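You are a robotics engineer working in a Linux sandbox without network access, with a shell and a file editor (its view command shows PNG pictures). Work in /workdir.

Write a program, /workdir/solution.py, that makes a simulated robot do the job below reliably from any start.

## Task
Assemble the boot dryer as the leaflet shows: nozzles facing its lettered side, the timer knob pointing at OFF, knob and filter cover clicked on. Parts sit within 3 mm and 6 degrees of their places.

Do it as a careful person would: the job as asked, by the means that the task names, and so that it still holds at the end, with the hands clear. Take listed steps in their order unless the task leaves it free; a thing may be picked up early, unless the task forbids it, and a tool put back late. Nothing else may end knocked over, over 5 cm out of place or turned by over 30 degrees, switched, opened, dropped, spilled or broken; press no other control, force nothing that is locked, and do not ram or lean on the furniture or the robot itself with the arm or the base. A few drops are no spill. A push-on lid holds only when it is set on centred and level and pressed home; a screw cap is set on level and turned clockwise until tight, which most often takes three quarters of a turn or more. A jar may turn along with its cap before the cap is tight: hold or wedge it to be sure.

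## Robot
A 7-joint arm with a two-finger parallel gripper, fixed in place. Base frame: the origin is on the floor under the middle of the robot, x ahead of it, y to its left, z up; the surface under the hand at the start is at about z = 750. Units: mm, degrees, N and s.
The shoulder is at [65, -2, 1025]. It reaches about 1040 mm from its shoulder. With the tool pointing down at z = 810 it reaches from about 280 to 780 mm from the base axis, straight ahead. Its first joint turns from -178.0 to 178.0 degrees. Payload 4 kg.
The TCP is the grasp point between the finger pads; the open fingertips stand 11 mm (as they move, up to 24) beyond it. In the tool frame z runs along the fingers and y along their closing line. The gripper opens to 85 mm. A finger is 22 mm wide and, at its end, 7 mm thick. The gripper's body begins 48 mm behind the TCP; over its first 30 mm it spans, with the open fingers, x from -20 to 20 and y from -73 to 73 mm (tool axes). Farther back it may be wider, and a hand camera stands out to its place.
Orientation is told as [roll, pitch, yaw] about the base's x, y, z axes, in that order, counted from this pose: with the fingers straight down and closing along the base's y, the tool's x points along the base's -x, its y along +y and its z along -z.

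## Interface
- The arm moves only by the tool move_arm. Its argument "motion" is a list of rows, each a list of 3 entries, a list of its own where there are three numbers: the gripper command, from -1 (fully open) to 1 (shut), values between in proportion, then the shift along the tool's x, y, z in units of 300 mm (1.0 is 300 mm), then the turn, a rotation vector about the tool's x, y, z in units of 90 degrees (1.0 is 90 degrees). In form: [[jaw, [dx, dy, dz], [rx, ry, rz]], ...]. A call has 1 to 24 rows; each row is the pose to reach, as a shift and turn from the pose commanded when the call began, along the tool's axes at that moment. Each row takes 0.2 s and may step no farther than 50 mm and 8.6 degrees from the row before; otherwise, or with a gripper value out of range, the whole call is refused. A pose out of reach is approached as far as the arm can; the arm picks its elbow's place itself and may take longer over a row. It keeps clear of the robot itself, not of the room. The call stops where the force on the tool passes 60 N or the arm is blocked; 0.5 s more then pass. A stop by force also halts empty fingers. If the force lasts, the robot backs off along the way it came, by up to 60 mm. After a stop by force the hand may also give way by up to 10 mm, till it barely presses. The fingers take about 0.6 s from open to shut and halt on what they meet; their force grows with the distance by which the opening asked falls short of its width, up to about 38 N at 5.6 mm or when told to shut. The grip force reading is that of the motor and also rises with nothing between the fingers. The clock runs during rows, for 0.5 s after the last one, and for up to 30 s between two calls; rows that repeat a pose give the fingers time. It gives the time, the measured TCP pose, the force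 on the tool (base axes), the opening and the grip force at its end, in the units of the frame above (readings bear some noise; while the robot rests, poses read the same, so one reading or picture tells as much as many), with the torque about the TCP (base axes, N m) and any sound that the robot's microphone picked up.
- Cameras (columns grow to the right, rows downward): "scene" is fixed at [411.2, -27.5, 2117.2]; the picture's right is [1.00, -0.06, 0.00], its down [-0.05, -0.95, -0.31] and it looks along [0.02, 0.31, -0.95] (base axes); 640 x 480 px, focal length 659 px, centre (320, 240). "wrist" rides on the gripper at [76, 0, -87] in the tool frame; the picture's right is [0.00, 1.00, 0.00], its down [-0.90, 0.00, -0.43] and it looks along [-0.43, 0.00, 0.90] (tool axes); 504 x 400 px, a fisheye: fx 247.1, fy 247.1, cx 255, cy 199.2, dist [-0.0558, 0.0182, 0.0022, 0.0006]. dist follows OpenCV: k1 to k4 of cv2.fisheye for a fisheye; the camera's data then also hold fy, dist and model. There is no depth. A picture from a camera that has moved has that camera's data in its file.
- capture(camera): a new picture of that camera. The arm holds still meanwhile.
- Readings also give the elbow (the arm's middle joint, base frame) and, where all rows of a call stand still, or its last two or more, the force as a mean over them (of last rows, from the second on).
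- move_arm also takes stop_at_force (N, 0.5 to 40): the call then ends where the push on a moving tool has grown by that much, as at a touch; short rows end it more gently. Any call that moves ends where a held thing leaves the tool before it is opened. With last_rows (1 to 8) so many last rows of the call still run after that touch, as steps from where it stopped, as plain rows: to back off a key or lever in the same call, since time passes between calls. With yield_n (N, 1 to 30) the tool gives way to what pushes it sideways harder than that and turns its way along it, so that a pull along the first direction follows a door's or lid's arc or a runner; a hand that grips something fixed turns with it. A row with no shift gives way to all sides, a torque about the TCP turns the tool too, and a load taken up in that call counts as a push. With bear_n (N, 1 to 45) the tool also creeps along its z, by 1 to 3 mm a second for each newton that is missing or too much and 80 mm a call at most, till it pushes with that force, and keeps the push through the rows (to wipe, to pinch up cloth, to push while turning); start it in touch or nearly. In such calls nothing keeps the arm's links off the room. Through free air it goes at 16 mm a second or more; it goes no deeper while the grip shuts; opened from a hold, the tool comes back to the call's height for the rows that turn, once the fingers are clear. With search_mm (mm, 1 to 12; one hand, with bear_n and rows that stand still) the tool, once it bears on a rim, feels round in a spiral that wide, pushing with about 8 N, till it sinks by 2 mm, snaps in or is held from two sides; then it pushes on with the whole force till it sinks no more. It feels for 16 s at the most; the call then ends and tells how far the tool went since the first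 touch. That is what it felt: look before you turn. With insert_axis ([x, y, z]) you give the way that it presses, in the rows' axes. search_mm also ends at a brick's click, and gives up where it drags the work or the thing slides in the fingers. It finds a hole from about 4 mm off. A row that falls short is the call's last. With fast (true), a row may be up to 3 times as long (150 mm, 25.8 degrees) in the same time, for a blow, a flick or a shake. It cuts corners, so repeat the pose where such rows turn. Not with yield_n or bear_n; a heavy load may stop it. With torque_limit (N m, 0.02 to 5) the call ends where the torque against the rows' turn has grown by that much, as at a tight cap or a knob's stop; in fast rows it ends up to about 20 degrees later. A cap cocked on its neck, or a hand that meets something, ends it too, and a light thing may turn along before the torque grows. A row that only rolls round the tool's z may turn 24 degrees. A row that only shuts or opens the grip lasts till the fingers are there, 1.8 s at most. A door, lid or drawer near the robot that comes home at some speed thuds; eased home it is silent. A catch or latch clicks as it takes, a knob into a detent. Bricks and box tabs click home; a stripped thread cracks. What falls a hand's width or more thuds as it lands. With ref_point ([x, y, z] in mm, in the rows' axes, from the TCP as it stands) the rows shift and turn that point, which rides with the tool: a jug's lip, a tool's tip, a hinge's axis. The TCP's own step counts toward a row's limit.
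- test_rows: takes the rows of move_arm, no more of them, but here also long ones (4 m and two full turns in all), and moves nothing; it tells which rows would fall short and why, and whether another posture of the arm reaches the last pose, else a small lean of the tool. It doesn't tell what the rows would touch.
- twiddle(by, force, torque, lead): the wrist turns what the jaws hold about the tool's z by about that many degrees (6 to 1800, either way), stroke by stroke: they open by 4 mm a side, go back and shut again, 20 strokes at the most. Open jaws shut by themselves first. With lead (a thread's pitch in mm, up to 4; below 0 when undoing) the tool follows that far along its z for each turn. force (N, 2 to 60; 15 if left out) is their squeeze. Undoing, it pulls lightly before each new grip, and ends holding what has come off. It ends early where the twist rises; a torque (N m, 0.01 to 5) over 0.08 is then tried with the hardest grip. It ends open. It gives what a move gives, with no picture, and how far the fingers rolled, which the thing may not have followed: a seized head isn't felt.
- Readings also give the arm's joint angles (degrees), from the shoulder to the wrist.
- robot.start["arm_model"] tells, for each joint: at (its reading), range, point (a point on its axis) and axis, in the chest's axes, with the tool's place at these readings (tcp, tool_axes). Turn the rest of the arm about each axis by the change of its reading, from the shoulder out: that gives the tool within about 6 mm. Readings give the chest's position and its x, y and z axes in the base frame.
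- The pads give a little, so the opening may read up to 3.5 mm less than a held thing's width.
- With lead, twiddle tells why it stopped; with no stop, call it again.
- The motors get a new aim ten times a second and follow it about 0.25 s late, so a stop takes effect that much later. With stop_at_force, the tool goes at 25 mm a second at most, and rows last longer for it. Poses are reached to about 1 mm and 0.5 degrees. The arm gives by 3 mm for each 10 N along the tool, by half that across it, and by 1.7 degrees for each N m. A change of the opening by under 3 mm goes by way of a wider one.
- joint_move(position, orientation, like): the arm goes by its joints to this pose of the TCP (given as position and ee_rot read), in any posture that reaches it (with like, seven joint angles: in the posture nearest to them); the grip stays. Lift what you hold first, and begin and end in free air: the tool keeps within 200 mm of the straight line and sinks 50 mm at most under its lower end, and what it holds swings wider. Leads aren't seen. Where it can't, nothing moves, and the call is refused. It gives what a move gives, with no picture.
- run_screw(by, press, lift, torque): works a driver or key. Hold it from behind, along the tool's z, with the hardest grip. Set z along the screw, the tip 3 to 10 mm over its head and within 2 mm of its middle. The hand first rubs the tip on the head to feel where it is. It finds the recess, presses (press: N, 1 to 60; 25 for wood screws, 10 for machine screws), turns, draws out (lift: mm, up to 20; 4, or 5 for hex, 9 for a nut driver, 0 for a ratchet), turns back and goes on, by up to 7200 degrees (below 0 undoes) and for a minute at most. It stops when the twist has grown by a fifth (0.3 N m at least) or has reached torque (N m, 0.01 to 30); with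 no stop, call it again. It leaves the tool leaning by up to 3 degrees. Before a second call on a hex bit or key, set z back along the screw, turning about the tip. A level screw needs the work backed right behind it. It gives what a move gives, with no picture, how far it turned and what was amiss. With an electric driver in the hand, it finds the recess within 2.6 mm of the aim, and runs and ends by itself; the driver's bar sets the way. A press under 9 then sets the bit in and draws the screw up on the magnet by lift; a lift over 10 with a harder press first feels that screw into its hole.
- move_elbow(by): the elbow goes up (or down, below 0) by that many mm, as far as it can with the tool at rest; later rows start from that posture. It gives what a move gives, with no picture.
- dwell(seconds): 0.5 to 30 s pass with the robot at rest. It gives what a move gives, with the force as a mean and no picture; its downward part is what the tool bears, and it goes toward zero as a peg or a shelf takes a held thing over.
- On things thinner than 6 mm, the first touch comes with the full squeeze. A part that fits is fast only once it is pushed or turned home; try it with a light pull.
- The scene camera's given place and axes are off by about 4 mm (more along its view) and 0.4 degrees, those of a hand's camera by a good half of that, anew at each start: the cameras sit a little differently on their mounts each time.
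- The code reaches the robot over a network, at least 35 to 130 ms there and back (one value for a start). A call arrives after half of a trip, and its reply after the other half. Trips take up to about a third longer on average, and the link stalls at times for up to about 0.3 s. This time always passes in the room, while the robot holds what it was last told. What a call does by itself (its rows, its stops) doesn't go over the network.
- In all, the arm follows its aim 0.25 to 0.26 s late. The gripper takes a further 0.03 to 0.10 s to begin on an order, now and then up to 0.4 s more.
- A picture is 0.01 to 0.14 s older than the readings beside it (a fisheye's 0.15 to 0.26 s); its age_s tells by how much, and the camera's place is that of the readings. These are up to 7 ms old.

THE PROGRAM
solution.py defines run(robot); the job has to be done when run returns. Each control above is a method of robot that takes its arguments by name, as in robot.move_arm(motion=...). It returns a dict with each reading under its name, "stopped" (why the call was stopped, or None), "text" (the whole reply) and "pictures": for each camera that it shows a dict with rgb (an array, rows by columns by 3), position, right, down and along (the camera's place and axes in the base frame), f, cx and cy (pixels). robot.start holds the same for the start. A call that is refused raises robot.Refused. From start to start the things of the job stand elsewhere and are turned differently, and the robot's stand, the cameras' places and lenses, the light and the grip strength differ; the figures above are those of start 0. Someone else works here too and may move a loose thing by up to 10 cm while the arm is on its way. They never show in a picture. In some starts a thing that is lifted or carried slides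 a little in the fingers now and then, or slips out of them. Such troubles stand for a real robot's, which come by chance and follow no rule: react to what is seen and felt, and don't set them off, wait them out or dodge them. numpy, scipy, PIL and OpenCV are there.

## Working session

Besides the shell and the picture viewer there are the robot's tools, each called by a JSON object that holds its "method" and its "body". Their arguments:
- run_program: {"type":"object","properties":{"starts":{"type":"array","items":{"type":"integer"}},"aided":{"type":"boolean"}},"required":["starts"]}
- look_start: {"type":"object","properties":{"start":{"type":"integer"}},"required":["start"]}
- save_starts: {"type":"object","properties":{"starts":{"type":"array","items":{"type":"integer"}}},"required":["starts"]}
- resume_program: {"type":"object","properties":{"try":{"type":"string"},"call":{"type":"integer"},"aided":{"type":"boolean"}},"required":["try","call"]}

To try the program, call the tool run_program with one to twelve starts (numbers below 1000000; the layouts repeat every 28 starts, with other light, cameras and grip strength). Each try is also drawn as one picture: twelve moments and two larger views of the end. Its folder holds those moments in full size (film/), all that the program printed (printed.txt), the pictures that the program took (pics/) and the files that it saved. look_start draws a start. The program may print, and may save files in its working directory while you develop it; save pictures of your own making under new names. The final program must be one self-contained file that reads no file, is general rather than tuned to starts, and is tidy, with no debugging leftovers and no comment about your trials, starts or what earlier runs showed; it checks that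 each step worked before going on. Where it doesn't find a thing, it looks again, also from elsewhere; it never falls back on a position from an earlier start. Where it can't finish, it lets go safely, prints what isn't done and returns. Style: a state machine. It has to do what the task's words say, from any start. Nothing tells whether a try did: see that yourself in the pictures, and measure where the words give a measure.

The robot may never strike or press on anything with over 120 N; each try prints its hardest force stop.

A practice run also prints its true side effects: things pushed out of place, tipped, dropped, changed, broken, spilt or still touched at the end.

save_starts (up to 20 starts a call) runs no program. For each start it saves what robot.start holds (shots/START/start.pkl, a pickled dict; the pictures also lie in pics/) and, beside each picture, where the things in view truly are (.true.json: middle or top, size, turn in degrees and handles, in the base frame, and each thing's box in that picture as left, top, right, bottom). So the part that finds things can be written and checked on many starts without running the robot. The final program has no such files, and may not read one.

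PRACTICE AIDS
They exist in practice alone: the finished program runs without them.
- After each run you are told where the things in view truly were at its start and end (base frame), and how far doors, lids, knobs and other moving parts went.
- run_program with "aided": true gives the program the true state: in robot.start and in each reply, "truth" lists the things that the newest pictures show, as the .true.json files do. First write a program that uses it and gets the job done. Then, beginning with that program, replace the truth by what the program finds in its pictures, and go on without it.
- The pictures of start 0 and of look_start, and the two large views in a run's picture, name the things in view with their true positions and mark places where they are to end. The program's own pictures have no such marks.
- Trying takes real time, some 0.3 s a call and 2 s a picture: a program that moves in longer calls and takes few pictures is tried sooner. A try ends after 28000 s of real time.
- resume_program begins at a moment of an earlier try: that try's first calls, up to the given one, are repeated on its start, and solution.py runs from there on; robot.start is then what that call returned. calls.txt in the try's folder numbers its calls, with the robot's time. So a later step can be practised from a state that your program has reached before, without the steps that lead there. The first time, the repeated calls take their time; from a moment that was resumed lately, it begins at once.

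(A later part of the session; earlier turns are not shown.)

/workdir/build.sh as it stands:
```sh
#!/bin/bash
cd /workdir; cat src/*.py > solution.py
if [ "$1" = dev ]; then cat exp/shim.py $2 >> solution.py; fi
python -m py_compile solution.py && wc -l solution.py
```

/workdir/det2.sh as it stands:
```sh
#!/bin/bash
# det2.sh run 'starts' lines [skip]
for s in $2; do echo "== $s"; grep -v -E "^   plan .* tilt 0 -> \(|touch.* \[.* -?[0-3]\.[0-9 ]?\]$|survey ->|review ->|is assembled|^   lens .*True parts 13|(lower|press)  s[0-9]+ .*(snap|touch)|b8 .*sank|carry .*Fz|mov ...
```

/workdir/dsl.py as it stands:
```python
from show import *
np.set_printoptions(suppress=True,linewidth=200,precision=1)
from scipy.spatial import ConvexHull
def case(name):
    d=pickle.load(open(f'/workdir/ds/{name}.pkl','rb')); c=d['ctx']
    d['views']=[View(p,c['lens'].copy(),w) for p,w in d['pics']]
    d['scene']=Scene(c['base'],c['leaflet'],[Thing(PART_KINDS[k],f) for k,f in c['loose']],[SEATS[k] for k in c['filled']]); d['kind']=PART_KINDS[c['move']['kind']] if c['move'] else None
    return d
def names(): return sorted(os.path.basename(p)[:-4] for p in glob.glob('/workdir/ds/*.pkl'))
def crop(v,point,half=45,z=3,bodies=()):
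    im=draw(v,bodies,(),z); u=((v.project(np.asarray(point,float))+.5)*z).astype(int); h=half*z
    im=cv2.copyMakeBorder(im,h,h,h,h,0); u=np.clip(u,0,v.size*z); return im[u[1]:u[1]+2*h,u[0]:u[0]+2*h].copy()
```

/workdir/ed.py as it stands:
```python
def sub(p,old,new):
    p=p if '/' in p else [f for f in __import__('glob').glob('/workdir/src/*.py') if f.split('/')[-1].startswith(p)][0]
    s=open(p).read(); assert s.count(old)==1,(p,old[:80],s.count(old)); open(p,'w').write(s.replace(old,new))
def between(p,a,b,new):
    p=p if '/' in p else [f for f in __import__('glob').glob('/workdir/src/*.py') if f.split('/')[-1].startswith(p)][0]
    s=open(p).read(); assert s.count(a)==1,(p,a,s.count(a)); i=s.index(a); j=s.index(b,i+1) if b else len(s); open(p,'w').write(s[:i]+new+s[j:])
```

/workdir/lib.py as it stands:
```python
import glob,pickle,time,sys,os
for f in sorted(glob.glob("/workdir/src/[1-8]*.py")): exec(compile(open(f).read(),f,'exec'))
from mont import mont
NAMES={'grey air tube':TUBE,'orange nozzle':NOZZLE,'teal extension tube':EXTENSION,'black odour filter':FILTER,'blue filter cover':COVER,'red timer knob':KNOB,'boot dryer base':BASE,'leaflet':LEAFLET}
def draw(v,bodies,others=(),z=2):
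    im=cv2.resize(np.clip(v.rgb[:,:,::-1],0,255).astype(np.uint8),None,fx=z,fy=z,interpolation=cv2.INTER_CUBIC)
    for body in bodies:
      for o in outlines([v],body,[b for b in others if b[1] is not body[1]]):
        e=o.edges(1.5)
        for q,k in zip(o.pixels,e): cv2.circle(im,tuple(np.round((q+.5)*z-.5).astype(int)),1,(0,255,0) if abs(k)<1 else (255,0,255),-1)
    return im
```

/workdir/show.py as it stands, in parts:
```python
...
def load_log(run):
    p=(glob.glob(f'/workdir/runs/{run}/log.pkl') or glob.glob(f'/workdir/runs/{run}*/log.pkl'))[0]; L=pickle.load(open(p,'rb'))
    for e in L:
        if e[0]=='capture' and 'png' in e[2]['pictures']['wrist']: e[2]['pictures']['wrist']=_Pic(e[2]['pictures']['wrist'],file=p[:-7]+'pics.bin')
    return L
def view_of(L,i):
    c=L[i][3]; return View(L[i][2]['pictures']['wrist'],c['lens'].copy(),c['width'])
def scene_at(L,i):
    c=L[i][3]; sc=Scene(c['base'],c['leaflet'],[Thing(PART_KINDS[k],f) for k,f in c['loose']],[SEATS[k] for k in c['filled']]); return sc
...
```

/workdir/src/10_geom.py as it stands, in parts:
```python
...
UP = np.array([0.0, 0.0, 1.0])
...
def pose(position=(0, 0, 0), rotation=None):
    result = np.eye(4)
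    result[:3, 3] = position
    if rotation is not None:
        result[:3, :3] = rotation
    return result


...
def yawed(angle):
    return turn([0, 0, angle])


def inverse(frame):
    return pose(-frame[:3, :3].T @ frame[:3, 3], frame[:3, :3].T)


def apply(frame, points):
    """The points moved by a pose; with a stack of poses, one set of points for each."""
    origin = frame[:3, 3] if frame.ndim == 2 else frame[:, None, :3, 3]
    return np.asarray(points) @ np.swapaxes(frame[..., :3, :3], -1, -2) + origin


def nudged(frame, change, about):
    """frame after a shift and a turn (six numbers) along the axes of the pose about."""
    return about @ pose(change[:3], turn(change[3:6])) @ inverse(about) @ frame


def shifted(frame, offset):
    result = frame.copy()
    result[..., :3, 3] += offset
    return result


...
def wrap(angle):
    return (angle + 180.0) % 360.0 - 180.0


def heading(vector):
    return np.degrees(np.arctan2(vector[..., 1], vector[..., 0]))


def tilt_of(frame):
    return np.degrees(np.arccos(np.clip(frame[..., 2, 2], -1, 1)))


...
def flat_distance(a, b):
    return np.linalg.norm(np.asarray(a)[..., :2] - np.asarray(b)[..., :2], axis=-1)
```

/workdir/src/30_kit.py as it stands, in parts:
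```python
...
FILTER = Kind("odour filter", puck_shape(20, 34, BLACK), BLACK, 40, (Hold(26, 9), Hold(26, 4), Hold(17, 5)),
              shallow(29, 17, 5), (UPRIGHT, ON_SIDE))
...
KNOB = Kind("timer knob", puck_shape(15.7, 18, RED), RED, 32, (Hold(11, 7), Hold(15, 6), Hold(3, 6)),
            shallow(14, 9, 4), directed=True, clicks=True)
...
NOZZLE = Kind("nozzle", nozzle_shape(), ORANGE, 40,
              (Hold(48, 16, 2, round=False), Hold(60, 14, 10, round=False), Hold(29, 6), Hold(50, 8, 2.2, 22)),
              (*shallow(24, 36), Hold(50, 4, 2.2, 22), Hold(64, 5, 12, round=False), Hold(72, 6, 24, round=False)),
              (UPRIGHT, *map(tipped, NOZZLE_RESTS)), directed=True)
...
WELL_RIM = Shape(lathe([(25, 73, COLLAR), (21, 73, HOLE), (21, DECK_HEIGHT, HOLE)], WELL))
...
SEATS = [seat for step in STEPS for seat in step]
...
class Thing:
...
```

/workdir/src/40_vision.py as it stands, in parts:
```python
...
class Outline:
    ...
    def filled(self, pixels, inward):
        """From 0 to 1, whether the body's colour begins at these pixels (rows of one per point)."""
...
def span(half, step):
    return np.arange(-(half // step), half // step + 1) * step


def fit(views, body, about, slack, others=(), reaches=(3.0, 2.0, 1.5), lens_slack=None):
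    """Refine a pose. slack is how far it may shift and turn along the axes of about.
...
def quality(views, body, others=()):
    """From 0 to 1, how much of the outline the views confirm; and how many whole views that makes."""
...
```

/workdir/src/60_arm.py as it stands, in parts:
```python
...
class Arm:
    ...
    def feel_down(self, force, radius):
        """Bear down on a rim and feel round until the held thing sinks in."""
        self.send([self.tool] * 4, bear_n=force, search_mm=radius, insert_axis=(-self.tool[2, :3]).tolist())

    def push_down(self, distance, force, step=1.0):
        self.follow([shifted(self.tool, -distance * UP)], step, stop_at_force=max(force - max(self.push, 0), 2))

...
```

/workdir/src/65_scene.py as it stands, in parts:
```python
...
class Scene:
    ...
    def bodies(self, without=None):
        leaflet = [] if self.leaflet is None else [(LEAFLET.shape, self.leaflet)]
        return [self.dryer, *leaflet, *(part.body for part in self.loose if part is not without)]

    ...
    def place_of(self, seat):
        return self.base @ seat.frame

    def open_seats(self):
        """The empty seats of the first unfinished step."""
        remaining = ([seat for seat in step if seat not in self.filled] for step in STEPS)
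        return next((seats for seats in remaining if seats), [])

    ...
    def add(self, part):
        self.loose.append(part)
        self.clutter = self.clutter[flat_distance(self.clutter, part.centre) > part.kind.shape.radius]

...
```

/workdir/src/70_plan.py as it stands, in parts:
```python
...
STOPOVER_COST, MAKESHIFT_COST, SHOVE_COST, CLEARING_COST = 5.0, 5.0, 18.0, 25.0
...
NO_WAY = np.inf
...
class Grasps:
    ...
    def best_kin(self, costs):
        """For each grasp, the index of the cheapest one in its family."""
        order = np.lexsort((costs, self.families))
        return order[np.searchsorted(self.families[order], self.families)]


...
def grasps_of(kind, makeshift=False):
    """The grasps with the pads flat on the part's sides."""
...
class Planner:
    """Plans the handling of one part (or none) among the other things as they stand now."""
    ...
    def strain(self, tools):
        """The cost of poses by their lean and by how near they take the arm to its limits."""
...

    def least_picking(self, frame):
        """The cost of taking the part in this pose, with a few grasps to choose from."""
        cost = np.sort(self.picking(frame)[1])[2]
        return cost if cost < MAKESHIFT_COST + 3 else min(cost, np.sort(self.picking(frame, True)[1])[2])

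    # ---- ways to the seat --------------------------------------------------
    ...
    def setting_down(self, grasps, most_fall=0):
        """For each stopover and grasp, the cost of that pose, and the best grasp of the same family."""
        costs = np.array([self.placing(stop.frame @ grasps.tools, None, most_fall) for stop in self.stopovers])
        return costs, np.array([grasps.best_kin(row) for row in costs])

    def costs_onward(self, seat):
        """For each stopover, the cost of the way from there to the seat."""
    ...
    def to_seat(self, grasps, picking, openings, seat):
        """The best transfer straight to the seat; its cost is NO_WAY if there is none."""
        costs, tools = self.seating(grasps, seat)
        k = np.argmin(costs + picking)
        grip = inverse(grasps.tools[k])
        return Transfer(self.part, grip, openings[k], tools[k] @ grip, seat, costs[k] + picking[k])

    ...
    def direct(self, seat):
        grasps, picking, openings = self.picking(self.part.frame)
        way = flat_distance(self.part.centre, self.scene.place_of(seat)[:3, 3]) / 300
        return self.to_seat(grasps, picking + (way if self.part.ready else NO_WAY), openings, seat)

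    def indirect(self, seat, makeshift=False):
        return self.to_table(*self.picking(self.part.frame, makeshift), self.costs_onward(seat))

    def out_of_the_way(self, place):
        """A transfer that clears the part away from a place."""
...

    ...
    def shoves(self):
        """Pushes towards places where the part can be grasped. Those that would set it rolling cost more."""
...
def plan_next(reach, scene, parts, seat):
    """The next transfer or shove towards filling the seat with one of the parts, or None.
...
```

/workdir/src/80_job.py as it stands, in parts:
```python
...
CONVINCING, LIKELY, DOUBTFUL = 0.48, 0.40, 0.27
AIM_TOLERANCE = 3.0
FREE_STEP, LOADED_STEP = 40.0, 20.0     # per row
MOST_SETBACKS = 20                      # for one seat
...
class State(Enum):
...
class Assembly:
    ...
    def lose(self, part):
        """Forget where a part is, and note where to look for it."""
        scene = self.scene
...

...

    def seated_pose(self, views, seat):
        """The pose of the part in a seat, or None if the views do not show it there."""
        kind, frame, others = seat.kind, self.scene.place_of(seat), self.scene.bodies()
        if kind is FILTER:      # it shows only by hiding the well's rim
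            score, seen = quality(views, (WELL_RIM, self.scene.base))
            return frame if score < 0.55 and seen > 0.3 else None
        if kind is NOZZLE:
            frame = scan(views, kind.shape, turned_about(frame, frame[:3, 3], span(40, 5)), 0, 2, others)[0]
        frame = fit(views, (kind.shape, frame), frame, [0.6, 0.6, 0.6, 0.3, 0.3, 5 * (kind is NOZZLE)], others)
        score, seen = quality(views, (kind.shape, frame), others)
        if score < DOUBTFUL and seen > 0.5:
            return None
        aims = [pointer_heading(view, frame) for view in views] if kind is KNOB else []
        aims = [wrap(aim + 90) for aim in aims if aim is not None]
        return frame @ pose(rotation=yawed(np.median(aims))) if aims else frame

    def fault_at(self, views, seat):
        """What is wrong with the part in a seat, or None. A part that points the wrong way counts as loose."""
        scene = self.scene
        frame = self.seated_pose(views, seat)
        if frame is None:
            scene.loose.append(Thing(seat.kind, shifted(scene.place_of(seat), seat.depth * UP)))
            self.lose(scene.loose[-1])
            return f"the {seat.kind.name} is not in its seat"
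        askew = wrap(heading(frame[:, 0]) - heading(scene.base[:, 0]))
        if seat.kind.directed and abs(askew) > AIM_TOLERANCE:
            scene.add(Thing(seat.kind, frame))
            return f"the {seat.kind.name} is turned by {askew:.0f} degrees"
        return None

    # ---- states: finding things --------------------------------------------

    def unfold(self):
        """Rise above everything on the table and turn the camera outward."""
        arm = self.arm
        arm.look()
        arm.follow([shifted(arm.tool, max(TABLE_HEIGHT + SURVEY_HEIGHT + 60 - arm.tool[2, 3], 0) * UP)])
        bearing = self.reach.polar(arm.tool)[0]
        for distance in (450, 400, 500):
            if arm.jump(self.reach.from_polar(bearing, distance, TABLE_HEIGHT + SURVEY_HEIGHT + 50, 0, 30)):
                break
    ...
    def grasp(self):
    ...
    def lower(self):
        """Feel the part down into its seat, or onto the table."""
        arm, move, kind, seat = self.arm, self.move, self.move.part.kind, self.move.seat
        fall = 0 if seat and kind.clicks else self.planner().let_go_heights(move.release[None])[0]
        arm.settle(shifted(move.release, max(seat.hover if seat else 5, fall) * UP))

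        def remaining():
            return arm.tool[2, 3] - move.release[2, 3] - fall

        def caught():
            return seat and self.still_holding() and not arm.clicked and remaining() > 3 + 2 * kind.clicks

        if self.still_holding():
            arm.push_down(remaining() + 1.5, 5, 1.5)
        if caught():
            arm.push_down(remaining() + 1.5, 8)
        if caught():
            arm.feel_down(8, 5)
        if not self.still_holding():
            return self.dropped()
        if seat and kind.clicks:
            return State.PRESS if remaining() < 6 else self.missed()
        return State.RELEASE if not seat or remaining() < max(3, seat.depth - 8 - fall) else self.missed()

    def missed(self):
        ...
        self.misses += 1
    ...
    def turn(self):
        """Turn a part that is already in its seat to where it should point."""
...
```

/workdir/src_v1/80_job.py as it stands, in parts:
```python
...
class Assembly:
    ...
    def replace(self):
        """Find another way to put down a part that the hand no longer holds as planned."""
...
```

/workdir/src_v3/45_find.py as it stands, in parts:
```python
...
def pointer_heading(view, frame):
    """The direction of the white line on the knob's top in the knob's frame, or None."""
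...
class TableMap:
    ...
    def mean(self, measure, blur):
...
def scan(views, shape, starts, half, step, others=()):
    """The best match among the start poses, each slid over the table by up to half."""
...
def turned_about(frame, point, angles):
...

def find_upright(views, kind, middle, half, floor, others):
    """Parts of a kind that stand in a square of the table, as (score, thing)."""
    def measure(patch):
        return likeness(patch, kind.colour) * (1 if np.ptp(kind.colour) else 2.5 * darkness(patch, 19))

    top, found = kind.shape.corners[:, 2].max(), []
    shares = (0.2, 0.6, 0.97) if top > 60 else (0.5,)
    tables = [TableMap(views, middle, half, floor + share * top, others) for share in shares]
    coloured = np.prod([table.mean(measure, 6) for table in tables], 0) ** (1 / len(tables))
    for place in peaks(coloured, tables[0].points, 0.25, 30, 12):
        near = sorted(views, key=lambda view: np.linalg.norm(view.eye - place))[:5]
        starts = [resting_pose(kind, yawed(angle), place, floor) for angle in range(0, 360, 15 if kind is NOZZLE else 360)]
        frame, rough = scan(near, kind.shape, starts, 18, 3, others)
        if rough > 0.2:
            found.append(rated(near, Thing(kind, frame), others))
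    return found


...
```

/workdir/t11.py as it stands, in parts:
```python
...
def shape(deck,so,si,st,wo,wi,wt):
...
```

```bash
cd /workdir && cat > t40.py <<'E'
from show import *
def tight(views,kind,frame,others):
    if kind is NOZZLE:
        frame = scan(views, kind.shape, turned_about(frame, frame[:3, 3], span(40, 5)), 0, 2, others)[0]
    frame = fit(views, (kind.shape, frame), frame, [0.6, 0.6, 0.6, 0.3, 0.3, 5 * (kind is NOZZLE)], others)
    return frame,*quality(views, (kind.shape, frame), others)
def cocked(views,kind,place,spin,others):
    starts=[place @ pose((0,0,8+rise/2), turn(yawed(angle) @ (lean*min(70/(16-rise),14),0,0))) @ pose((0,0,rise/2-8), yawed(spin))
            for rise in (4,8,12) for lean,angle in [(0,0),*((1,a) for a in range(0,360,45))]]
    frame=scan(views,kind.shape,starts,2,2,others)[0]
    frame=fit(views,(kind.shape,frame),frame,[1,1,2,2,2,5*(kind is NOZZLE)],others)
    return frame,*quality(views,(kind.shape,frame),others)
rng=np.random.default_rng(0)
for run in sys.argv[1:]:
    L=load_log(run)
    rev=[]
    for i,e in enumerate(L):
        if e[0]!='capture': continue
        c=e[3]; jobs=[]
        if c['state']=='inspect' and c['move']['seat'] is not None and c['move']['seat'] is not False and c['move']['seat']>2:
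            sc=scene_at(L,i); sc.loose=[p for p in sc.loose if not np.array_equal(p.frame,c['move']['frame'])]
            jobs=[('insp',[view_of(L,i)],sc,SEATS[c['move']['seat']])]
        if c['state']=='review':
            rev.append(view_of(L,i))
            if len(rev)==4:
                for seat in SEATS[9:]:
                    sc=scene_at(L,i); sc.filled.remove(seat); jobs.append(('rev ',rev,sc,seat))
                rev=[]
        for tag,views,sc,seat in jobs:
            place=sc.place_of(seat); others=sc.bodies(); out=[]
            rise=rng.uniform(3.5,10); a=rng.uniform(0,360); lean=rng.uniform(0,1)*70/(16-rise)
            fake=place@inverse(pose((0,0,8+rise/2), turn(yawed(a) @ (lean,0,0))) @ pose((0,0,rise/2-8)))
            for p in (place,fake):
                f,s,w=tight(views,seat.kind,p,others); spin=heading((inverse(p)@f)[:,0])
                g,s2,w2=cocked(views,seat.kind,p,spin,others)
                d=np.linalg.norm(apply(g,seat.kind.shape.centre)-apply(p@pose(rotation=yawed(spin)),seat.kind.shape.centre))
                out.append('%.2f w%.1f -> %.2f d%4.1f z%4.1f t%2.0f'%(s,w,s2,d,(inverse(p)@g)[2,3],tilt_of(inverse(p)@g)))
            print(run[2:3]+run[-2:],i,tag,seat.kind.name[:4],' | '.join(out),'fake r%.0f l%.0f'%(rise,lean),flush=True)
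E
export OMP_NUM_THREADS=1; (timeout 500 python t40.py 024_start31 024_start28 024_start29 024_start34 024_start36 024_start38 > o1 2>&1 &  timeout 500 python t40.py 024_start33 024_start39 023_start30 023_start32 023_start37 023_start46 023_start33 > o2 2>&1; wait); head -50 o1; wc -l o1 o2
```

```text
431 137 insp air  0.78 w1.0 -> 0.78 d 1.0 z-0.2 t 1 | 0.50 w0.8 -> 0.79 d 7.3 z 7.2 t 1 fake r8 l0
431 152 insp air  0.82 w1.0 -> 0.84 d 0.6 z-0.2 t 0 | 0.19 w0.9 -> 0.84 d 5.2 z 3.2 t 5 fake r4 l5
431 171 insp air  0.83 w1.0 -> 0.82 d 0.2 z-0.1 t 1 | 0.17 w0.8 -> 0.81 d 7.5 z 6.9 t 5 fake r7 l4
431 189 insp air  0.66 w1.0 -> 0.82 d 2.8 z 2.2 t 1 | 0.41 w0.8 -> 0.68 d10.6 z10.6 t 1 fake r10 l0
431 284 insp exte 0.62 w1.0 -> 0.62 d 1.5 z 1.4 t 1 | 0.12 w0.8 -> 0.57 d 4.2 z 0.5 t 6 fake r9 l7
431 387 insp exte 0.60 w0.9 -> 0.60 d 1.0 z-0.8 t 1 | 0.29 w0.7 -> 0.59 d 3.9 z 2.8 t 2 fake r5 l3
431 405 insp nozz 0.90 w1.0 -> 0.89 d 1.7 z 0.6 t 2 | 0.92 w1.0 -> 0.90 d 6.1 z 5.7 t 2 fake r5 l0
431 464 insp nozz 0.67 w0.9 -> 0.68 d 0.5 z-0.3 t 1 | 0.51 w0.9 -> 0.43 d 5.7 z 5.8 t 5 fake r4 l4
431 484 insp nozz 0.41 w1.0 -> 0.73 d10.0 z 8.7 t 8 | 0.33 w1.0 -> 0.43 d 9.6 z 8.8 t 5 fake r8 l8
431 503 insp nozz 0.82 w1.0 -> 0.74 d 2.1 z 2.0 t 0 | 0.23 w0.9 -> 0.79 d11.2 z10.4 t 8 fake r10 l7
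431 515 rev  nozz 0.79 w3.6 -> 0.79 d 0.9 z-0.7 t 0 | 0.78 w3.6 -> 0.78 d 7.6 z 7.3 t 1 fake r8 l1
431 515 rev  nozz 0.79 w3.8 -> 0.78 d 0.4 z-0.2 t 0 | 0.67 w3.8 -> 0.79 d 8.6 z 8.0 t 2 fake r8 l3
431 515 rev  nozz 0.39 w3.6 -> 0.75 d 7.8 z 7.8 t 9 | 0.19 w3.5 -> 0.75 d14.2 z14.3 t15 fake r7 l7
431 515 rev  nozz 0.77 w3.6 -> 0.78 d 1.1 z-0.0 t 1 | 0.73 w3.6 -> 0.78 d 6.1 z 5.8 t 2 fake r6 l2
431 527 insp nozz 0.77 w1.0 -> 0.82 d 2.3 z 1.4 t 1 | 0.38 w0.9 -> 0.84 d 9.0 z 8.3 t 4 fake r7 l3
431 539 rev  nozz 0.79 w3.6 -> 0.79 d 1.1 z-0.7 t 0 | 0.54 w3.6 -> 0.78 d 8.9 z 8.5 t 7 fake r9 l6
431 539 rev  nozz 0.80 w3.7 -> 0.80 d 1.3 z-0.3 t 0 | 0.73 w3.7 -> 0.79 d 3.6 z 3.9 t 4 fake r4 l5
431 539 rev  nozz 0.41 w3.6 -> 0.76 d 7.8 z 7.8 t 8 | 0.27 w3.6 -> 0.76 d11.9 z12.6 t 9 fake r5 l0
431 539 rev  nozz 0.79 w3.6 -> 0.79 d 1.1 z-0.1 t 0 | 0.67 w3.6 -> 0.79 d 5.6 z 5.5 t 3 fake r6 l3
428 107 insp air  0.82 w1.0 -> 0.83 d 1.0 z-0.1 t 1 | 0.57 w0.8 -> 0.85 d 8.1 z 8.0 t 1 fake r9 l0
428 124 insp air  0.87 w1.0 -> 0.76 d 1.8 z 1.2 t 1 | 0.58 w0.9 -> 0.88 d 6.2 z 6.1 t 1 fake r6 l1
428 201 insp air  0.90 w0.9 -> 0.62 d 2.1 z 1.9 t 1 | 0.44 w0.8 -> 0.89 d 8.2 z 7.0 t 6 fake r7 l5
428 242 insp air  0.85 w1.0 -> 0.86 d 0.5 z 0.3 t 0 | 0.76 w1.0 -> 0.86 d 4.6 z 4.3 t 2 fake r5 l2
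428 257 insp exte 0.82 w1.0 -> 0.80 d 0.9 z 0.6 t 0 | 0.39 w0.9 -> 0.82 d 5.0 z 4.7 t 5 fake r4 l5
428 275 insp exte 0.84 w1.0 -> 0.85 d 1.1 z 0.7 t 1 | 0.62 w0.9 -> 0.85 d 6.9 z 6.6 t 5 fake r6 l4
428 295 insp nozz 0.90 w1.0 -> 0.88 d 1.6 z 1.3 t 1 | 0.14 w1.0 -> 0.65 d 8.2 z 6.3 t 6 fake r6 l7
428 350 insp nozz 0.95 w1.0 -> 0.95 d 1.7 z 0.4 t 1 | 0.53 w0.9 -> 0.94 d12.8 z10.0 t 9 fake r10 l8
428 370 insp nozz 0.90 w1.0 -> 0.89 d 1.5 z 1.4 t 0 | 0.08 w1.0 -> 0.91 d 9.6 z 7.6 t 6 fake r7 l6
428 388 insp nozz 0.81 w1.0 -> 0.89 d 2.4 z 1.5 t 1 | 0.26 w1.0 -> 0.68 d 7.4 z 7.1 t 2 fake r6 l5
428 400 rev  nozz 0.87 w3.4 -> 0.86 d 0.4 z-0.0 t 1 | 0.41 w3.2 -> 0.87 d 9.2 z 9.6 t 8 fake r10 l8
428 400 rev  nozz 0.89 w3.4 -> 0.90 d 0.7 z-0.4 t 0 | 0.88 w3.4 -> 0.90 d 9.0 z 9.0 t 1 fake r10 l0
428 400 rev  nozz 0.72 w3.6 -> 0.73 d 0.2 z-0.2 t 0 | 0.29 w3.3 -> 0.72 d 9.1 z 8.8 t10 fake r9 l10
428 400 rev  nozz 0.79 w3.7 -> 0.78 d 1.4 z-0.4 t 0 | 0.54 w3.7 -> 0.78 d 3.8 z 4.3 t 6 fake r4 l5
429 156 insp air  0.69 w1.0 -> 0.69 d 1.5 z 1.0 t 1 | 0.45 w0.8 -> 0.57 d 5.6 z 5.4 t 2 fake r9 l2
429 174 insp air  0.80 w1.0 -> 0.82 d 0.3 z 0.3 t 0 | 0.45 w0.8 -> 0.78 d 9.0 z 8.8 t 2 fake r9 l3
429 191 insp air  0.77 w1.0 -> 0.65 d 1.1 z 0.6 t 0 | 0.37 w0.8 -> 0.77 d 7.7 z 6.6 t 7 fake r7 l7
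429 209 insp air  0.57 w1.0 -> 0.65 d 3.3 z 3.1 t 2 | 0.26 w1.0 -> 0.37 d 3.2 z 0.2 t 6 fake r4 l4
429 228 insp exte 0.72 w1.0 -> 0.71 d 0.9 z 0.9 t 1 | 0.72 w1.0 -> 0.69 d 3.9 z 3.9 t 1 fake r4 l0
429 247 insp exte 0.70 w1.0 -> 0.70 d 1.9 z 1.6 t 1 | 0.38 w0.7 -> 0.72 d10.0 z 9.4 t 8 fake r8 l9
429 264 insp nozz 0.87 w1.0 -> 0.87 d 1.7 z 0.5 t 2 | 0.91 w1.0 -> 0.87 d 4.6 z 4.3 t 1 fake r4 l0
429 281 insp nozz 0.87 w1.0 -> 0.72 d 2.1 z 1.7 t 0 | 0.54 w0.9 -> 0.87 d 8.9 z 6.6 t 8 fake r6 l7
429 406 insp nozz 0.82 w1.0 -> 0.81 d 2.0 z 1.8 t 1 | 0.56 w0.8 -> 0.82 d 8.8 z 8.6 t 2 fake r7 l2
429 443 insp nozz 0.80 w1.0 -> 0.74 d 1.9 z 2.0 t 1 | 0.49 w0.9 -> 0.76 d 9.4 z 9.2 t 2 fake r9 l1
429 456 rev  nozz 0.82 w3.7 -> 0.83 d 0.6 z-0.2 t 0 | 0.81 w3.7 -> 0.81 d 6.2 z 5.1 t 3 fake r5 l4
429 456 rev  nozz 0.81 w3.6 -> 0.81 d 0.9 z-0.4 t 1 | 0.38 w3.5 -> 0.83 d 9.0 z 8.3 t 3 fake r9 l3
429 456 rev  nozz 0.77 w3.5 -> 0.67 d 1.1 z 0.6 t 2 | 0.62 w3.5 -> 0.75 d 5.6 z 5.7 t 4 fake r6 l4
429 456 rev  nozz 0.69 w3.5 -> 0.69 d 1.1 z-0.3 t 1 | 0.16 w3.4 -> 0.69 d10.1 z 9.5 t 6 fake r10 l6
434 213 insp air  0.74 w1.0 -> 0.73 d 1.0 z 0.1 t 1 | 0.29 w0.8 -> 0.72 d 7.6 z 7.4 t 1 fake r7 l1
434 230 insp air  0.82 w1.0 -> 0.81 d 0.9 z 0.2 t 0 | 0.53 w0.9 -> 0.81 d 6.0 z 5.9 t 0 fake r6 l0
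434 300 insp air  0.74 w1.0 -> 0.77 d 1.8 z 1.3 t 1 | 0.12 w0.8 -> 0.70 d10.9 z 9.6 t 8 fake r9 l8
   89 o1
   78 o2
  167 total
```

```bash
cd /workdir && python - <<'E'
s=open('t40.py').read()
s=s.replace("""                out.append('%.2f w%.1f -> %.2f d%4.1f z%4.1f t%2.0f'%(s,w,s2,d,(inverse(p)@g)[2,3],tilt_of(inverse(p)@g)))""",
"""                d0=np.linalg.norm(apply(f,seat.kind.shape.centre)-apply(p@pose(rotation=yawed(spin)),seat.kind.shape.centre))
                out.append('%.2f %.1f %.2f %.1f %.1f %.1f'%(s,d0,s2,d,(inverse(p)@g)[2,3],tilt_of(inverse(p)@g)))""").replace("' | '.join(out),'fake r%.0f l%.0f'","' '.join(out),'%.1f %.1f'")
open('t40.py','w').write(s)
E
export OMP_NUM_THREADS=1; (timeout 570 python t40.py 024_start31 024_start28 024_start29 024_start34 024_start36 024_start38 021_start3{6,7,8,9} 023_start{28,34,35} > o1 2>&1 &  timeout 570 python t40.py 024_start33 024_start39 023_start30 023_start32 023_start37 023_start46 023_start33 $(ls runs | grep ^020) > o2 2>&1; wait); wc -l o1 o2; python - <<'E'
import numpy as np
R=[l.split() for l in open('/workdir/o1').read().splitlines()+open('/workdir/o2').read().splitlines() if len(l.split())==18]
print(len(R))
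for tag,k in (('insp','air'),('insp','exte'),('insp','nozz'),('rev','nozz')):
    Q=[r for r in R if r[2]==tag and r[3]==k]; A=np.array([r[4:] for r in Q],float)
    def d(B): return np.where(B[:,2]>B[:,0]+.03,B[:,3],B[:,1])
    a,b=d(A[:,:6]),d(A[:,6:12])
    print(tag,k,len(A),'real',np.percentile(a,[50,90,97]).round(1),'fake',np.percentile(b,[2,5,10,20,50]).round(1),'det@4 %.2f @3.5 %.2f'%((b>4).mean(),(b>3.5).mean()))
    for r,x in zip(Q,a):
        if x>2.8: print('   ',' '.join(r[:10]))
E
```

```text
  110 o1
   86 o2
  196 total
184
insp air 59 real [0.5 1.1 2.5] fake [3.2 3.6 4.6 5.5 7.6] det@4 0.93 @3.5 0.95
    429 209 insp air 0.57 1.4 0.65 3.3 3.1 1.7
insp exte 27 real [0.6 1.3 1.6] fake [2.  2.4 3.4 4.2 7.3] det@4 0.85 @3.5 0.89
insp nozz 50 real [1.  1.6 2.4] fake [3.  3.3 3.9 5.2 8. ] det@4 0.86 @3.5 0.90
    431 484 insp nozz 0.41 2.1 0.73 10.0 8.7 8.0
rev nozz 48 real [0.8 1.3 5.3] fake [3.8 4.3 4.6 5.6 8.4] det@4 0.96 @3.5 1.00
    431 515 rev nozz 0.39 3.1 0.75 7.8 7.8 8.8
    431 539 rev nozz 0.41 3.0 0.76 7.8 7.8 8.5
```

```bash
cd /workdir && grep -E "lower +b8" runs/02[0-4]*/details.txt | cut -c1-150 | sed 's/details.txt: *//; s/runs.//'; echo; grep -E "lower +s5.*touch" runs/02[34]*/details.txt | grep -v -E " -?[0-2]\.[0-9 ]?\]$" | cut -c1-150 | sed 's/details.txt: *//; s/runs.//' | head -40
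```

```text
020_start11/#196 lower  b8 Fz1 went: [-0.3, -5.1, -24.6] stop 4: sank [ 0.4 -6.   7.4]
020_start11/#250 lower  b8 Fz0 went: [-0.5, -0.2, -9.8] heard: snap stop 4: sank [-1.   0.1 -0.5]
020_start13/#74 lower  b8 Fz11 went: [-0.7, -1.6, 0.0] [-0.5 -1.7  4.8]
020_start14/#236 lower  b8 Fz2 went: [-0.9, -2.4, -9.8] stop 4: sank [-2.6 -1.6  1.4]
020_start14/#249 lower  b8 Fz7 went: [-4.2, 1.6, -1.1] [-1.5  3.9 38.6]
020_start14/#259 lower  b8 Fz7 went: [3.8, 2.6, -0.3] [ 3.6  2.1 33.1]
020_start14/#291 lower  b8 Fz1 went: [0.5, 0.2, -11.2] stop 4: sank [ 2.   2.6 23.1]
020_start14/#302 lower  b8 Fz8 went: [4.3, -3.2, -0.3] [ 3.9 -3.  22.6]
020_start14/#314 lower  b8 Fz1 went: [-6.7, 0.5, -11.2] stop 4: sank [-7.7 -0.3 11.2]
020_start14/#561 lower  b8 Fz8 went: [5.7, -1.2, -0.1] [ 5.4 -0.7 32.9]
020_start14/#571 lower  b8 Fz7 went: [4.4, 0.0, 0.0] [ 5.7  0.1 31.9]
020_start17/#106 lower  b8 Fz1 went: [-4.6, 1.1, -5.6] stop 4: sank [-6.   0.5  9.6]
020_start17/#136 lower  b8 Fz6 went: [4.2, 3.1, 0.0] [ 5.5  2.3 12.3]
020_start17/#148 lower  b8 Fz10 went: [-6.0, 0.8, -1.6] [-6.7  1.3 10.7]
020_start17/#158 lower  b8 Fz11 went: [-0.5, 0.3, -0.5] [-0.7  0.9  6.3]
020_start17/#185 lower  b8 Fz8 went: [-0.8, 0.0, -0.5] [-0.4  0.3  7.4]
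020_start17/#196 lower  b8 Fz6 went: [-1.0, -2.8, 0.1] [-0.8 -1.6  8.2]
020_start17/#207 lower  b8 Fz9 went: [-1.1, -1.3, -3.9] [-2.7 -2.4  6.7]
020_start17/#245 lower  b8 Fz4 went: [-1.2, -1.6, -0.3] [-0.7 -1.1  7.6]
020_start17/#256 lower  b8 Fz5 went: [0.7, -1.6, 0.3] [ 0.  -1.7  7.8]
020_start17/#266 lower  b8 Fz1 went: [-0.6, -4.1, -11.4] heard: snap stop 4: sank [-0.5 -2.7  0. ]
020_start3/#367 lower  b8 Fz8 went: [1.1, 4.9, 0.2] [ 1.4  7.5 32.7]
021_start29/#115 lower  b8 Fz1 went: [-1.2, 0.4, -7.7] heard: snap stop 4: sank [-0.2  0.1  0. ]
021_start29/#426 lower  b8 Fz9 went: [-3.1, 4.7, 0.2] [-2.6  6.5  3.5]
021_start31/#66 lower  b8 Fz1 went: [-0.1, 0.3, -0.8] heard: snap stop 4: sank [0.  0.3 0.1]
023_start28/#66 lower  b8 Fz0 went: [-0.3, -0.3, -0.3] heard: snap stop 4: sank [ 0.   0.4 -0.2]
023_start30/#64 lower  b8 Fz-0 went: [-1.1, 0.9, -8.0] heard: snap stop 4: sank [0.1 0.  0. ]
023_start32/#76 lower  b8 Fz0 went: [-1.7, 0.9, -7.5] heard: snap stop 4: sank [-0.7  0.3 -0.6]
023_start35/#274 lower  b8 Fz7 went: [5.2, 3.7, 0.8] [ 5.9  4.3 18.5]
024_start28/#64 lower  b8 Fz1 went: [-1.2, 0.3, -7.6] heard: snap stop 4: sank [-0.1  0.2 -0.7]
024_start31/#480 lower  b8 Fz7 went: [-3.5, -3.2, -1.3] [-2.8 -3.4  5.9]
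024_start33/#127 lower  b8 Fz8 went: [3.7, 2.7, -0.2] [4.9 3.3 7.7]
024_start34/#146 lower  b8 Fz1 went: [0.4, -0.5, -0.8] heard: snap stop 4: sank [0.7 0.1 0.1]

023_start28/#64 lower  s5 Fz1 stop 16: touch [0.8 0.1 7.8]
023_start28/#500 lower  s5 Fz0 stop 8: touch [ 0.   0.2 13.4]
023_start30/#46 lower  s5 Fz1 stop 18: touch [-0.5  0.3  6. ]
023_start30/#62 lower  s5 Fz1 stop 17: touch [ 0.9 -1.2  8. ]
023_start32/#74 lower  s5 Fz1 stop 18: touch [ 0.9 -0.7  7. ]
023_start33/#100 lower  s5 Fz0 stop 18: touch [-1.5  1.9  8.9]
023_start34/#74 lower  s5 Fz-1 stop 18: touch [0.2 0.2 5.3]
023_start35/#272 lower  s5 Fz1 stop 6: touch [-0.1  0.6 18. ]
023_start37/#92 lower  s5 Fz1 stop 8: touch [ 0.3 -0.2 19.5]
023_start46/#46 lower  s5 Fz0 stop 19: touch [0.  0.5 5.2]
024_start28/#46 lower  s5 Fz-1 stop 18: touch [0.4 0.9 5.5]
024_start28/#62 lower  s5 Fz1 stop 17: touch [ 0.9 -0.3  7.2]
024_start29/#114 lower  s5 Fz1 stop 17: touch [-1.2  1.   7.9]
024_start31/#478 lower  s5 Fz0 stop 14: touch [0.7 0.1 7.3]
024_start33/#125 lower  s5 Fz1 stop 16: touch [1.2 0.5 8.2]
024_start34/#144 lower  s5 Fz1 stop 16: touch [-0.2  0.5  8.2]
024_start36/#89 lower  s5 Fz1 stop 17: touch [-1.1  0.3  7.4]
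```

```bash
cd /workdir && grep -v "^      #" runs/024_start39/details.txt | cut -c1-150 | head -60; echo; ./det2.sh 024 33 200 | cut -c1-120 | sed -n '1,200p' | grep -n "FORCED\|slipped\|not found" 
```

```text
   lens [ 0.31 -1.02  1.45 -0.14  0.12 -0.04  0.05] base [372.6 440.3 750.1] -44.8 leaflet True parts 13 clutter 3702
   plan odour filter [-108 -162   17] tilt 0 -> (0, 36) cost 3.3 lean 0/0 open 64.0 #35
   plan filter cover [  64 -157   12] tilt 0 -> (0, 36) cost 1.6 lean 0/0 open 81.0 #52
   FORCED DROP filter cover over [  1. -54. 113.] #61
! The filter cover slipped out of the fingers.
      study filter cover [   5 -153] 4 0.80 err [ 0.5 -0.5  2. ] yaw - tilt 0.7/180 #92
      found filter cover [   5 -153   14] P err [ 0.5 -0.5  2. ] yaw - tilt 0.7/180
    search -> CHOOSE 10s cpu #92
   plan filter cover [   5 -153   14] tilt 1 -> (0, 36) cost 1.5 lean 1/0 open 81.0 #92
   plan SHOVE filter cover [-27.  -0.   0.] cost 18.6 lean 9 #95
    choose -> SHOVE 34s cpu #95
! The filter cover lay where it could not be grasped.
      study filter cover [  -8 -168] 4 0.77  #128
      found filter cover [  -8 -168   14] P 
    search -> CHOOSE 10s cpu #128
   plan SHOVE filter cover [27.  0.  0.] cost 18.9 lean 0 #128
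    choose -> SHOVE 36s cpu #128
! The filter cover lay where it could not be grasped.
      found filter cover [   7 -152   12]  
    search -> CHOOSE 4s cpu #147
   plan filter cover [   7 -152   12] tilt 0 -> (0, 36) cost 1.5 lean 0/0 open 81.0 #147
   plan SHOVE filter cover [-19. -19.   0.] cost 19.4 lean 0 #150
    choose -> SHOVE 32s cpu #150
! The filter cover lay where it could not be grasped.
      found filter cover [   7 -173   12]  
    search -> CHOOSE 6s cpu #169
   plan filter cover [   7 -173   12] tilt 0 -> (0, 36) cost 1.6 lean 0/0 open 81.0 #169
   plan filter cover [   8 -174   12] tilt 180 -> [  20 -177] t90 cost 26.2 lean 40/52 open 81.0 #172
    choose -> APPROACH 25s cpu #172
! The filter cover had to be set down on the way.
   plan filter cover [   8 -174   28] tilt 90 -> [   8 -174] t0 cost 14.1 lean 50/40 open 81.0 #191
    choose -> APPROACH 16s cpu #191
! The filter cover had to be set down on the way.
   plan filter cover [   6 -173   12] tilt 0 -> (0, 36) cost 1.6 lean 0/0 open 81.0 #210
   plan timer knob [ -30 -130    9] tilt 0 -> (0, -40) cost 0.9 lean 0/0 open 56.0 #226
   plan timer knob [ -32 -129    9] tilt 0 -> (0, -40) cost 1.3 lean 0/0 open 56.0 #229
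   FORCED DROP timer knob over [ -0. -72. 100.] #238
! The timer knob slipped out of the fingers.
      found timer knob [  15 -115    9]  err [ 1.3 -0.4  0.1] yaw 123 tilt 0.0/180
    search -> CHOOSE 7s cpu #254
   plan timer knob [  15 -115    9] tilt 0 -> (0, -40) cost 0.9 lean 0/0 open 56.0 #254
   plan SHOVE timer knob [-19.  19.   0.] cost 19.8 lean 0 #257
    choose -> SHOVE 48s cpu #257
! The timer knob lay where it could not be grasped.
      study timer knob [  -7 -116] 4 0.71 err [ 0.6 -0.2  3.4] yaw 175 tilt 1.9/180 #292
      found timer knob [  -7 -116   12] P err [ 0.6 -0.2  3.4] yaw 175 tilt 178.1/180
    search -> CHOOSE 11s cpu #292
   plan SHOVE timer knob [ 19. -19.   0.] cost 18.9 lean 0 #292
    choose -> SHOVE 48s cpu #292
! The timer knob lay where it could not be grasped.
      study timer knob [  14 -115] 4 0.69 err [ 0.8 -0.5  3.3] yaw 169 tilt 2.8/180 #326
      found timer knob [  13 -115   12] P err [ 0.8 -0.5  3.3] yaw 169 tilt 177.2/180
    search -> CHOOSE 11s cpu #326
   plan SHOVE timer knob [27.  0.  0.] cost 22.0 lean 9 #326
    choose -> SHOVE 42s cpu #326
! The timer knob lay where it could not be grasped.
      study timer knob [  28 -104] 4 0.66  #360
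      found timer knob [  28 -104   12] P 
    search -> CHOOSE 11s cpu #360
   plan SHOVE timer knob [ 76. -75.   0.] cost 20.8 lean 13 #360

2:FORCED DROP odour filter over [  1.  16. 115.] #43
3:! The odour filter slipped out of the fingers.
12:FORCED DROP nozzle over [-87. -89. 217.] #275
13:! The nozzle slipped out of the fingers.
61:! The nozzle was not found.
83:! The nozzle was not found.
```

```bash
cd /workdir && cat ed.py && cp -r src src_v4 && cat > e5.py <<'E'
from ed import *
# 1. a part that stuck on its way in
sub('45','''def find_upright(views, kind, middle, half, floor, others):''','''def stuck_poses(seated, depth):
    """Poses of a part that has stuck on its way into its seat. The less it is in, the more it can lean."""
    for rise in (depth / 4, depth / 2, 3 * depth / 4):
        most = min(70 / (depth - rise), 14)
        for lean in (np.zeros(3), *(yawed(angle)[:, 0] * most for angle in range(0, 360, 45))):
            yield nudged(shifted(seated, rise * UP), np.r_[0, 0, 0, lean], shifted(seated, (depth + rise) / 2 * UP))


def find_upright(views, kind, middle, half, floor, others):''')
between('80','''    def seated_pose(self, views, seat):''','''    # ---- states: finding things''','''    def seated_pose(self, views, seat):
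        """The pose of the part in or on a seat, or None if the views do not show it there."""
        def refined(start, shift, lean):
            frame = fit(views, (shape, start), start, [shift, shift, shift, lean, lean, 5 * (kind is NOZZLE)], others)
            return *quality(views, (shape, frame), others), frame

        kind, shape, place, others = seat.kind, seat.kind.shape, self.scene.place_of(seat), self.scene.bodies()
        if kind is FILTER:      # it shows only by hiding the well's rim
            score, seen = quality(views, (WELL_RIM, self.scene.base))
            return place if score < 0.55 and seen > 0.3 else None
        if kind is NOZZLE:
            place = scan(views, shape, turned_about(place, place[:3, 3], span(40, 5)), 0, 2, others)[0]
        score, seen, frame = refined(place, 0.6, 0.3)
        if not kind.clicks:
            stuck = refined(scan(views, shape, stuck_poses(place, seat.depth), 2, 2, others)[0], 1.5, 2)
            if stuck[0] > max(score + 0.08, LIKELY):
                score, seen, frame = stuck
        if score < DOUBTFUL and seen > 0.5:
            return None
        aims = [pointer_heading(view, frame) for view in views] if kind is KNOB else []
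        aims = [wrap(aim + 90) for aim in aims if aim is not None]
        return frame @ pose(rotation=yawed(np.median(aims))) if aims else frame

    def fault_at(self, views, seat):
        """What is wrong with the part in a seat, or None. A part that does not sit right counts as loose."""
        scene, kind = self.scene, seat.kind
        frame, place = self.seated_pose(views, seat), scene.place_of(seat)
        if frame is None:
            scene.loose.append(Thing(kind, shifted(place, seat.depth * UP)))
            self.lose(scene.loose[-1])
            return f"the {kind.name} is not in its seat"
        middle = kind.shape.centre * UP
        if not kind.clicks and np.linalg.norm(apply(frame, middle) - apply(place, middle)) > SEAT_TOLERANCE:
            scene.add(Thing(kind, frame, propped=True))
            return f"the {kind.name} is not fully home"
        askew = wrap(heading(frame[:, 0]) - heading(place[:, 0]))
        if kind.directed and abs(askew) > AIM_TOLERANCE:
            scene.add(Thing(kind, frame))
            return f"the {kind.name} is turned by {askew:.0f} degrees"
        return None

''')
sub('80','AIM_TOLERANCE = 3.0\n','AIM_TOLERANCE, SEAT_TOLERANCE = 3.0, 3.2\n')
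# 2. lower
sub('80','''            arm.push_down(remaining() + 1.5, 5, 1.5)
        if caught():
            arm.push_down(remaining() + 1.5, 8)
        if caught():
            arm.feel_down(8, 5)
''','''            arm.push_down(remaining() + (3 if seat and not fall else 1.5), 5, 1.5)
        if caught():
            arm.push_down(remaining() + 1.5, 8)
        if caught():
            on_the_rim = remaining() + fall > seat.depth - 5
            arm.feel_down(8, 5 if on_the_rim else 1.5)
''')
sub('80','''        return State.RELEASE if not seat or remaining() < max(3, seat.depth - 8 - fall) else self.missed()
''','''        if not seat or remaining() < 3:
            return State.RELEASE
        may_drop_in = (self.misses or kind is FILTER) and remaining() + fall < seat.depth - 8
        return State.RELEASE if may_drop_in else self.missed()
''')
# 3. fair costs of shoves and clearings
sub('70','''    def least_picking(self, frame):
        """The cost of taking the part in this pose, with a few grasps to choose from."""
        cost = np.sort(self.picking(frame)[1])[2]
        return cost if cost < MAKESHIFT_COST + 3 else min(cost, np.sort(self.picking(frame, True)[1])[2])
''','''    def prospect(self, frame, in_hand):
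        """The cost of taking the part in this pose and going on with it, with a few grasps to choose from."""
        picking = self.picking(frame)[1]
        cost, afterwards = np.sort(picking + in_hand)[2], in_hand[picking < NO_WAY].min(initial=in_hand.min() + 10)
        if cost < afterwards + MAKESHIFT_COST + 3:
            return cost
        return min(cost, np.sort(self.picking(frame, True)[1])[2] + afterwards)
''')
E
echo
```

```text
def sub(p,old,new):
    p=p if '/' in p else [f for f in __import__('glob').glob('/workdir/src/*.py') if f.split('/')[-1].startswith(p)][0]
    s=open(p).read(); assert s.count(old)==1,(p,old[:80],s.count(old)); open(p,'w').write(s.replace(old,new))
def between(p,a,b,new):
    p=p if '/' in p else [f for f in __import__('glob').glob('/workdir/src/*.py') if f.split('/')[-1].startswith(p)][0]
    s=open(p).read(); assert s.count(a)==1,(p,a,s.count(a)); i=s.index(a); j=s.index(b,i+1) if b else len(s); open(p,'w').write(s[:i]+new+s[j:])
```

```bash
cd /workdir && python - <<'E'
s=open('e5.py').read()
i=s.index("''','''    def prospect")
s=s[:i]+"""''','''    def prospect(self, frame, in_hand):
        \"\"\"The cost of the whole way from this pose of the part, with a few grasps to choose from.\"\"\"
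        grasps, picking, _ = self.picking(frame)
        cost, unhindered = np.sort(picking + in_hand)[2], np.min(self.strain(frame @ grasps.tools) + in_hand)
        if cost < unhindered + MAKESHIFT_COST + 3:
            return cost
        return min(cost, np.sort(self.picking(frame, True)[1])[2] + unhindered)
''')
between('70','    def costs_onward(self, seat):','    def to_seat(','''    def costs_onward(self, seat):
        \"\"\"The cost of the way to the seat from each stopover, and from the hand for each grasp.\"\"\"
        grasps = grasps_of(self.part.kind)
        costs, kin = self.setting_down(grasps)
        seating = self.seating(grasps, seat)[0]
        seating = seating[grasps.best_kin(seating)]
        straight_on = np.array([seating + (0 if stop.ready else NO_WAY) for stop in self.stopovers])
        onward = np.full(len(costs), NO_WAY)
        for _ in range(4):
            by_table = (np.take_along_axis(costs, kin, 1) + onward[:, None]).min(0)
            onward = (costs + grasps.costs + np.minimum(straight_on, by_table)).min(1) + STOPOVER_COST
        due = self.part.ready and seat in self.scene.open_seats()
        return onward, np.minimum(seating, by_table) if due else by_table

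''')
sub('70','self.costs_onward(seat))\\n','self.costs_onward(seat)[0])\\n')
sub('70','    def shoves(self):','    def shoves(self, in_hand):')
sub('70','''                picking = self.least_picking(shifted(part.frame, shift))
                yield replace(stroke, cost=SHOVE_COST + stroke.cost + picking + distance / 40)
''','''                afterwards = self.prospect(shifted(part.frame, shift), in_hand)
                yield replace(stroke, cost=SHOVE_COST + stroke.cost + afterwards + distance / 40)
''')
between('70','def plan_next(',None,'''def plan_next(reach, scene, parts, seat):
    \"\"\"The next transfer or shove towards filling the seat with one of the parts, or None.
    The more roundabout ways are worked out only if the plainer ones are poor.\"\"\"
    def making_room():
        in_hand = with_spots[0].costs_onward(seat)[1]
        yield from with_spots[0].shoves(in_hand)
        part = with_spots[0].part
        afterwards = Planner(reach, replace(scene, loose=[part]), part).prospect(part.frame, in_hand)
        neighbours = [other for other in scene.loose if 0 < flat_distance(other.centre, part.centre) < 150]
        for other in sorted(neighbours, key=lambda other: flat_distance(other.centre, part.centre)):
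            planner = Planner(reach, scene, other)
            if planner.spots and (move := planner.out_of_the_way(part.centre)).cost < NO_WAY:
                yield replace(move, cost=CLEARING_COST + min(afterwards, 2 * CLEARING_COST))
                break

    planners = [Planner(reach, scene, part) for part in parts]
    with_spots = [planner for planner in planners if planner.spots]
    stages = ((0, lambda: [planner.direct(seat) for planner in planners if seat in scene.open_seats()]),
              (STOPOVER_COST + 2, lambda: [planner.indirect(seat) for planner in with_spots]),
              (MAKESHIFT_COST + 15, lambda: [planner.indirect(seat, True) for planner in with_spots]),
              (SHOVE_COST + 12, making_room if with_spots else list))
    best = None
    for worth_from, options in stages:
        if best is None or best.cost > worth_from:
            best = min((plan for plan in (best, *options()) if plan and plan.cost < NO_WAY),
                       key=lambda plan: plan.cost, default=None)
    return best


''')
"""
open('e5.py','w').write(s)
E
python e5.py && ./build.sh dev exp/drop.py && cat t26.py t36.py t37.py
```

```text
2696 solution.py
# planner on the saved fallen poses
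from dsl import *
for n in names():
    if len(sys.argv)>1 and not any(n.endswith('_'+a) for a in sys.argv[1:]): continue
    if not os.path.exists(f'tmp/{n}.pose'): continue
    d=case(n); sc=d['scene']; k=d['kind']; b=inverse(sc.base); R=Reach(d['start']); f,pr=pickle.load(open(f'tmp/{n}.pose','rb')); p=Thing(k,f,pr)
    if k is FILTER and tilt_of(f)>90: p.frame=p.reversed
    sc.borders=ConvexHull(np.vstack([*(apply(f,sh.corners) for sh,f in sc.bodies()[:2]),*(p.centre for p in sc.loose)])[:,:2]).equations
    sc.loose.append(p); seats=[s for s in SEATS if s.kind is k and s not in sc.filled]
    t0=time.time(); m=plan_next(R,sc,[p],seats[0])
    print(n[4:],k.name,apply(b,p.centre).round().astype(int),'t%.0f'%tilt_of(p.frame),'az%.0f'%heading((b@f)[:,2]),'r%.0f'%flat_distance(p.centre,R.shoulder),'|',m and ('SHOVE %s cost %.1f lean %.0f'%((b[:3,:3]@m.shift).round(),m.cost,180-tilt_of(m.start)) if isinstance(m,Shove) else '%s %s cost %.1f lean %.0f/%.0f'%('' if m.part is p else 'OTHER','seat' if m.seat else 'table t%.0f'%tilt_of(m.goal),m.cost,180-tilt_of(m.pick),180-tilt_of(m.release))),'%.0fs'%(time.time()-t0),flush=True)
from raw import *
run='022_start46'; I=sorted(int(os.path.basename(p)[:3]) for p in glob.glob(f'runs/{run}/pics/*_wrist.json')); lens=np.zeros(7)
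V=lambda k:View(pic(run,I[k]),lens,85)
base=pose((275.5,587,750),yawed(-45)); S=[V(k) for k in range(2,12)]
base=fit(S,(BASE.shape,base),base,[20,20,10,0,0,10],reaches=(5,3,2,1.5,1.5),lens_slack=[3,3,3,.4,.4,.4,.5])
sc=Scene(base,find_leaflet([S[k] for k in (0,1,4,5)],base),filled=SEATS[:3])
for k,x,y,a in ((NOZZLE,90,669,-69),(TUBE,507,551,0),(NOZZLE,284,331,2),(TUBE,105,801,0),(EXTENSION,80,541,0),(NOZZLE,-28,649,-44),(TUBE,461,315,0),(EXTENSION,374,444,0),(NOZZLE,376,251,37)):
    sc.loose.append(Thing(k,resting_pose(k,yawed(a),np.array([x,y]),sc.floor)))
sc.borders=ConvexHull(np.vstack([*(apply(f,sh.corners) for sh,f in sc.bodies()[:2]),*(p.centre for p in sc.loose),[[52,573,0]]])[:,:2]).equations
R=Reach(pickle.load(open('tmp/small.pkl','rb'))[0][2]); print(R.shoulder)
for a in (46,54,62):
    W=[V(k) for k in range(a,a+4)]; F=sorted(find_fallen(W,TUBE,np.array([216,645,820.]),60,Relief(sc,sc.points()),sc.bodies()),key=lambda f:-f[0]); p=F[0][1]
    print(I[a],round(F[0][0],2),apply(inverse(base),p.centre),base[:3,:3].T@p.frame[:3,2]*10,p.propped)
sc.loose.append(p); pickle.dump((sc.base,sc.leaflet,[(PART_KINDS.index(q.kind),q.frame,q.propped) for q in sc.loose],[0,1,2],sc.borders),open('tmp/s46.scene','wb'))
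b=inverse(base); M=sorted([m for m in Planner(R,sc,p).shoves() if m.cost<np.inf],key=lambda m:m.cost)
for m in M[:8]: print((b[:3,:3]@m.shift).round(),apply(b,apply(m.start,(0,0,tip_length(0)))).round(),round(m.cost,1),round(180-tilt_of(m.start)))
mont([cv2.resize(draw(V(k),[p.body],sc.bodies(p)),None,fx=.6,fy=.6,interpolation=cv2.INTER_AREA) for k in (50,51,52,53,62,63)],'/workdir/v/a.png',3,.8)
from dsl import *
def load(n):
    b,l,P,F,B=pickle.load(open(f'tmp/{n}.scene','rb')); return Scene(b,l,[Thing(PART_KINDS[k],f,p) for k,f,p in P],[SEATS[k] for k in F],borders=B)
def tell(sc,p,m):
    b=inverse(sc.base)
    return m and ('SHOVE %s cost %.1f lean %.0f'%((b[:3,:3]@m.shift).round(),m.cost,180-tilt_of(m.start)) if isinstance(m,Shove) else '%s %s cost %.1f lean %.0f/%.0f open %d tip %s'%('' if m.part is p else 'OTHER','seat' if m.seat else 'table t%.0f'%tilt_of(m.goal),m.cost,180-tilt_of(m.pick),180-tilt_of(m.release),m.opening,apply(inverse(m.grip),(0,0,tip_length(38))).round()))
if __name__=='__main__':
    R=Reach(pickle.load(open('tmp/small.pkl','rb'))[0][2]); sc=load('s46'); p=sc.loose[-1]
    t0=time.time(); print(tell(sc,p,plan_next(R,sc,[p],SEATS[3])),time.time()-t0); print([tell(sc,p,m) for m in Planner(R,sc,p).shoves()])
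```

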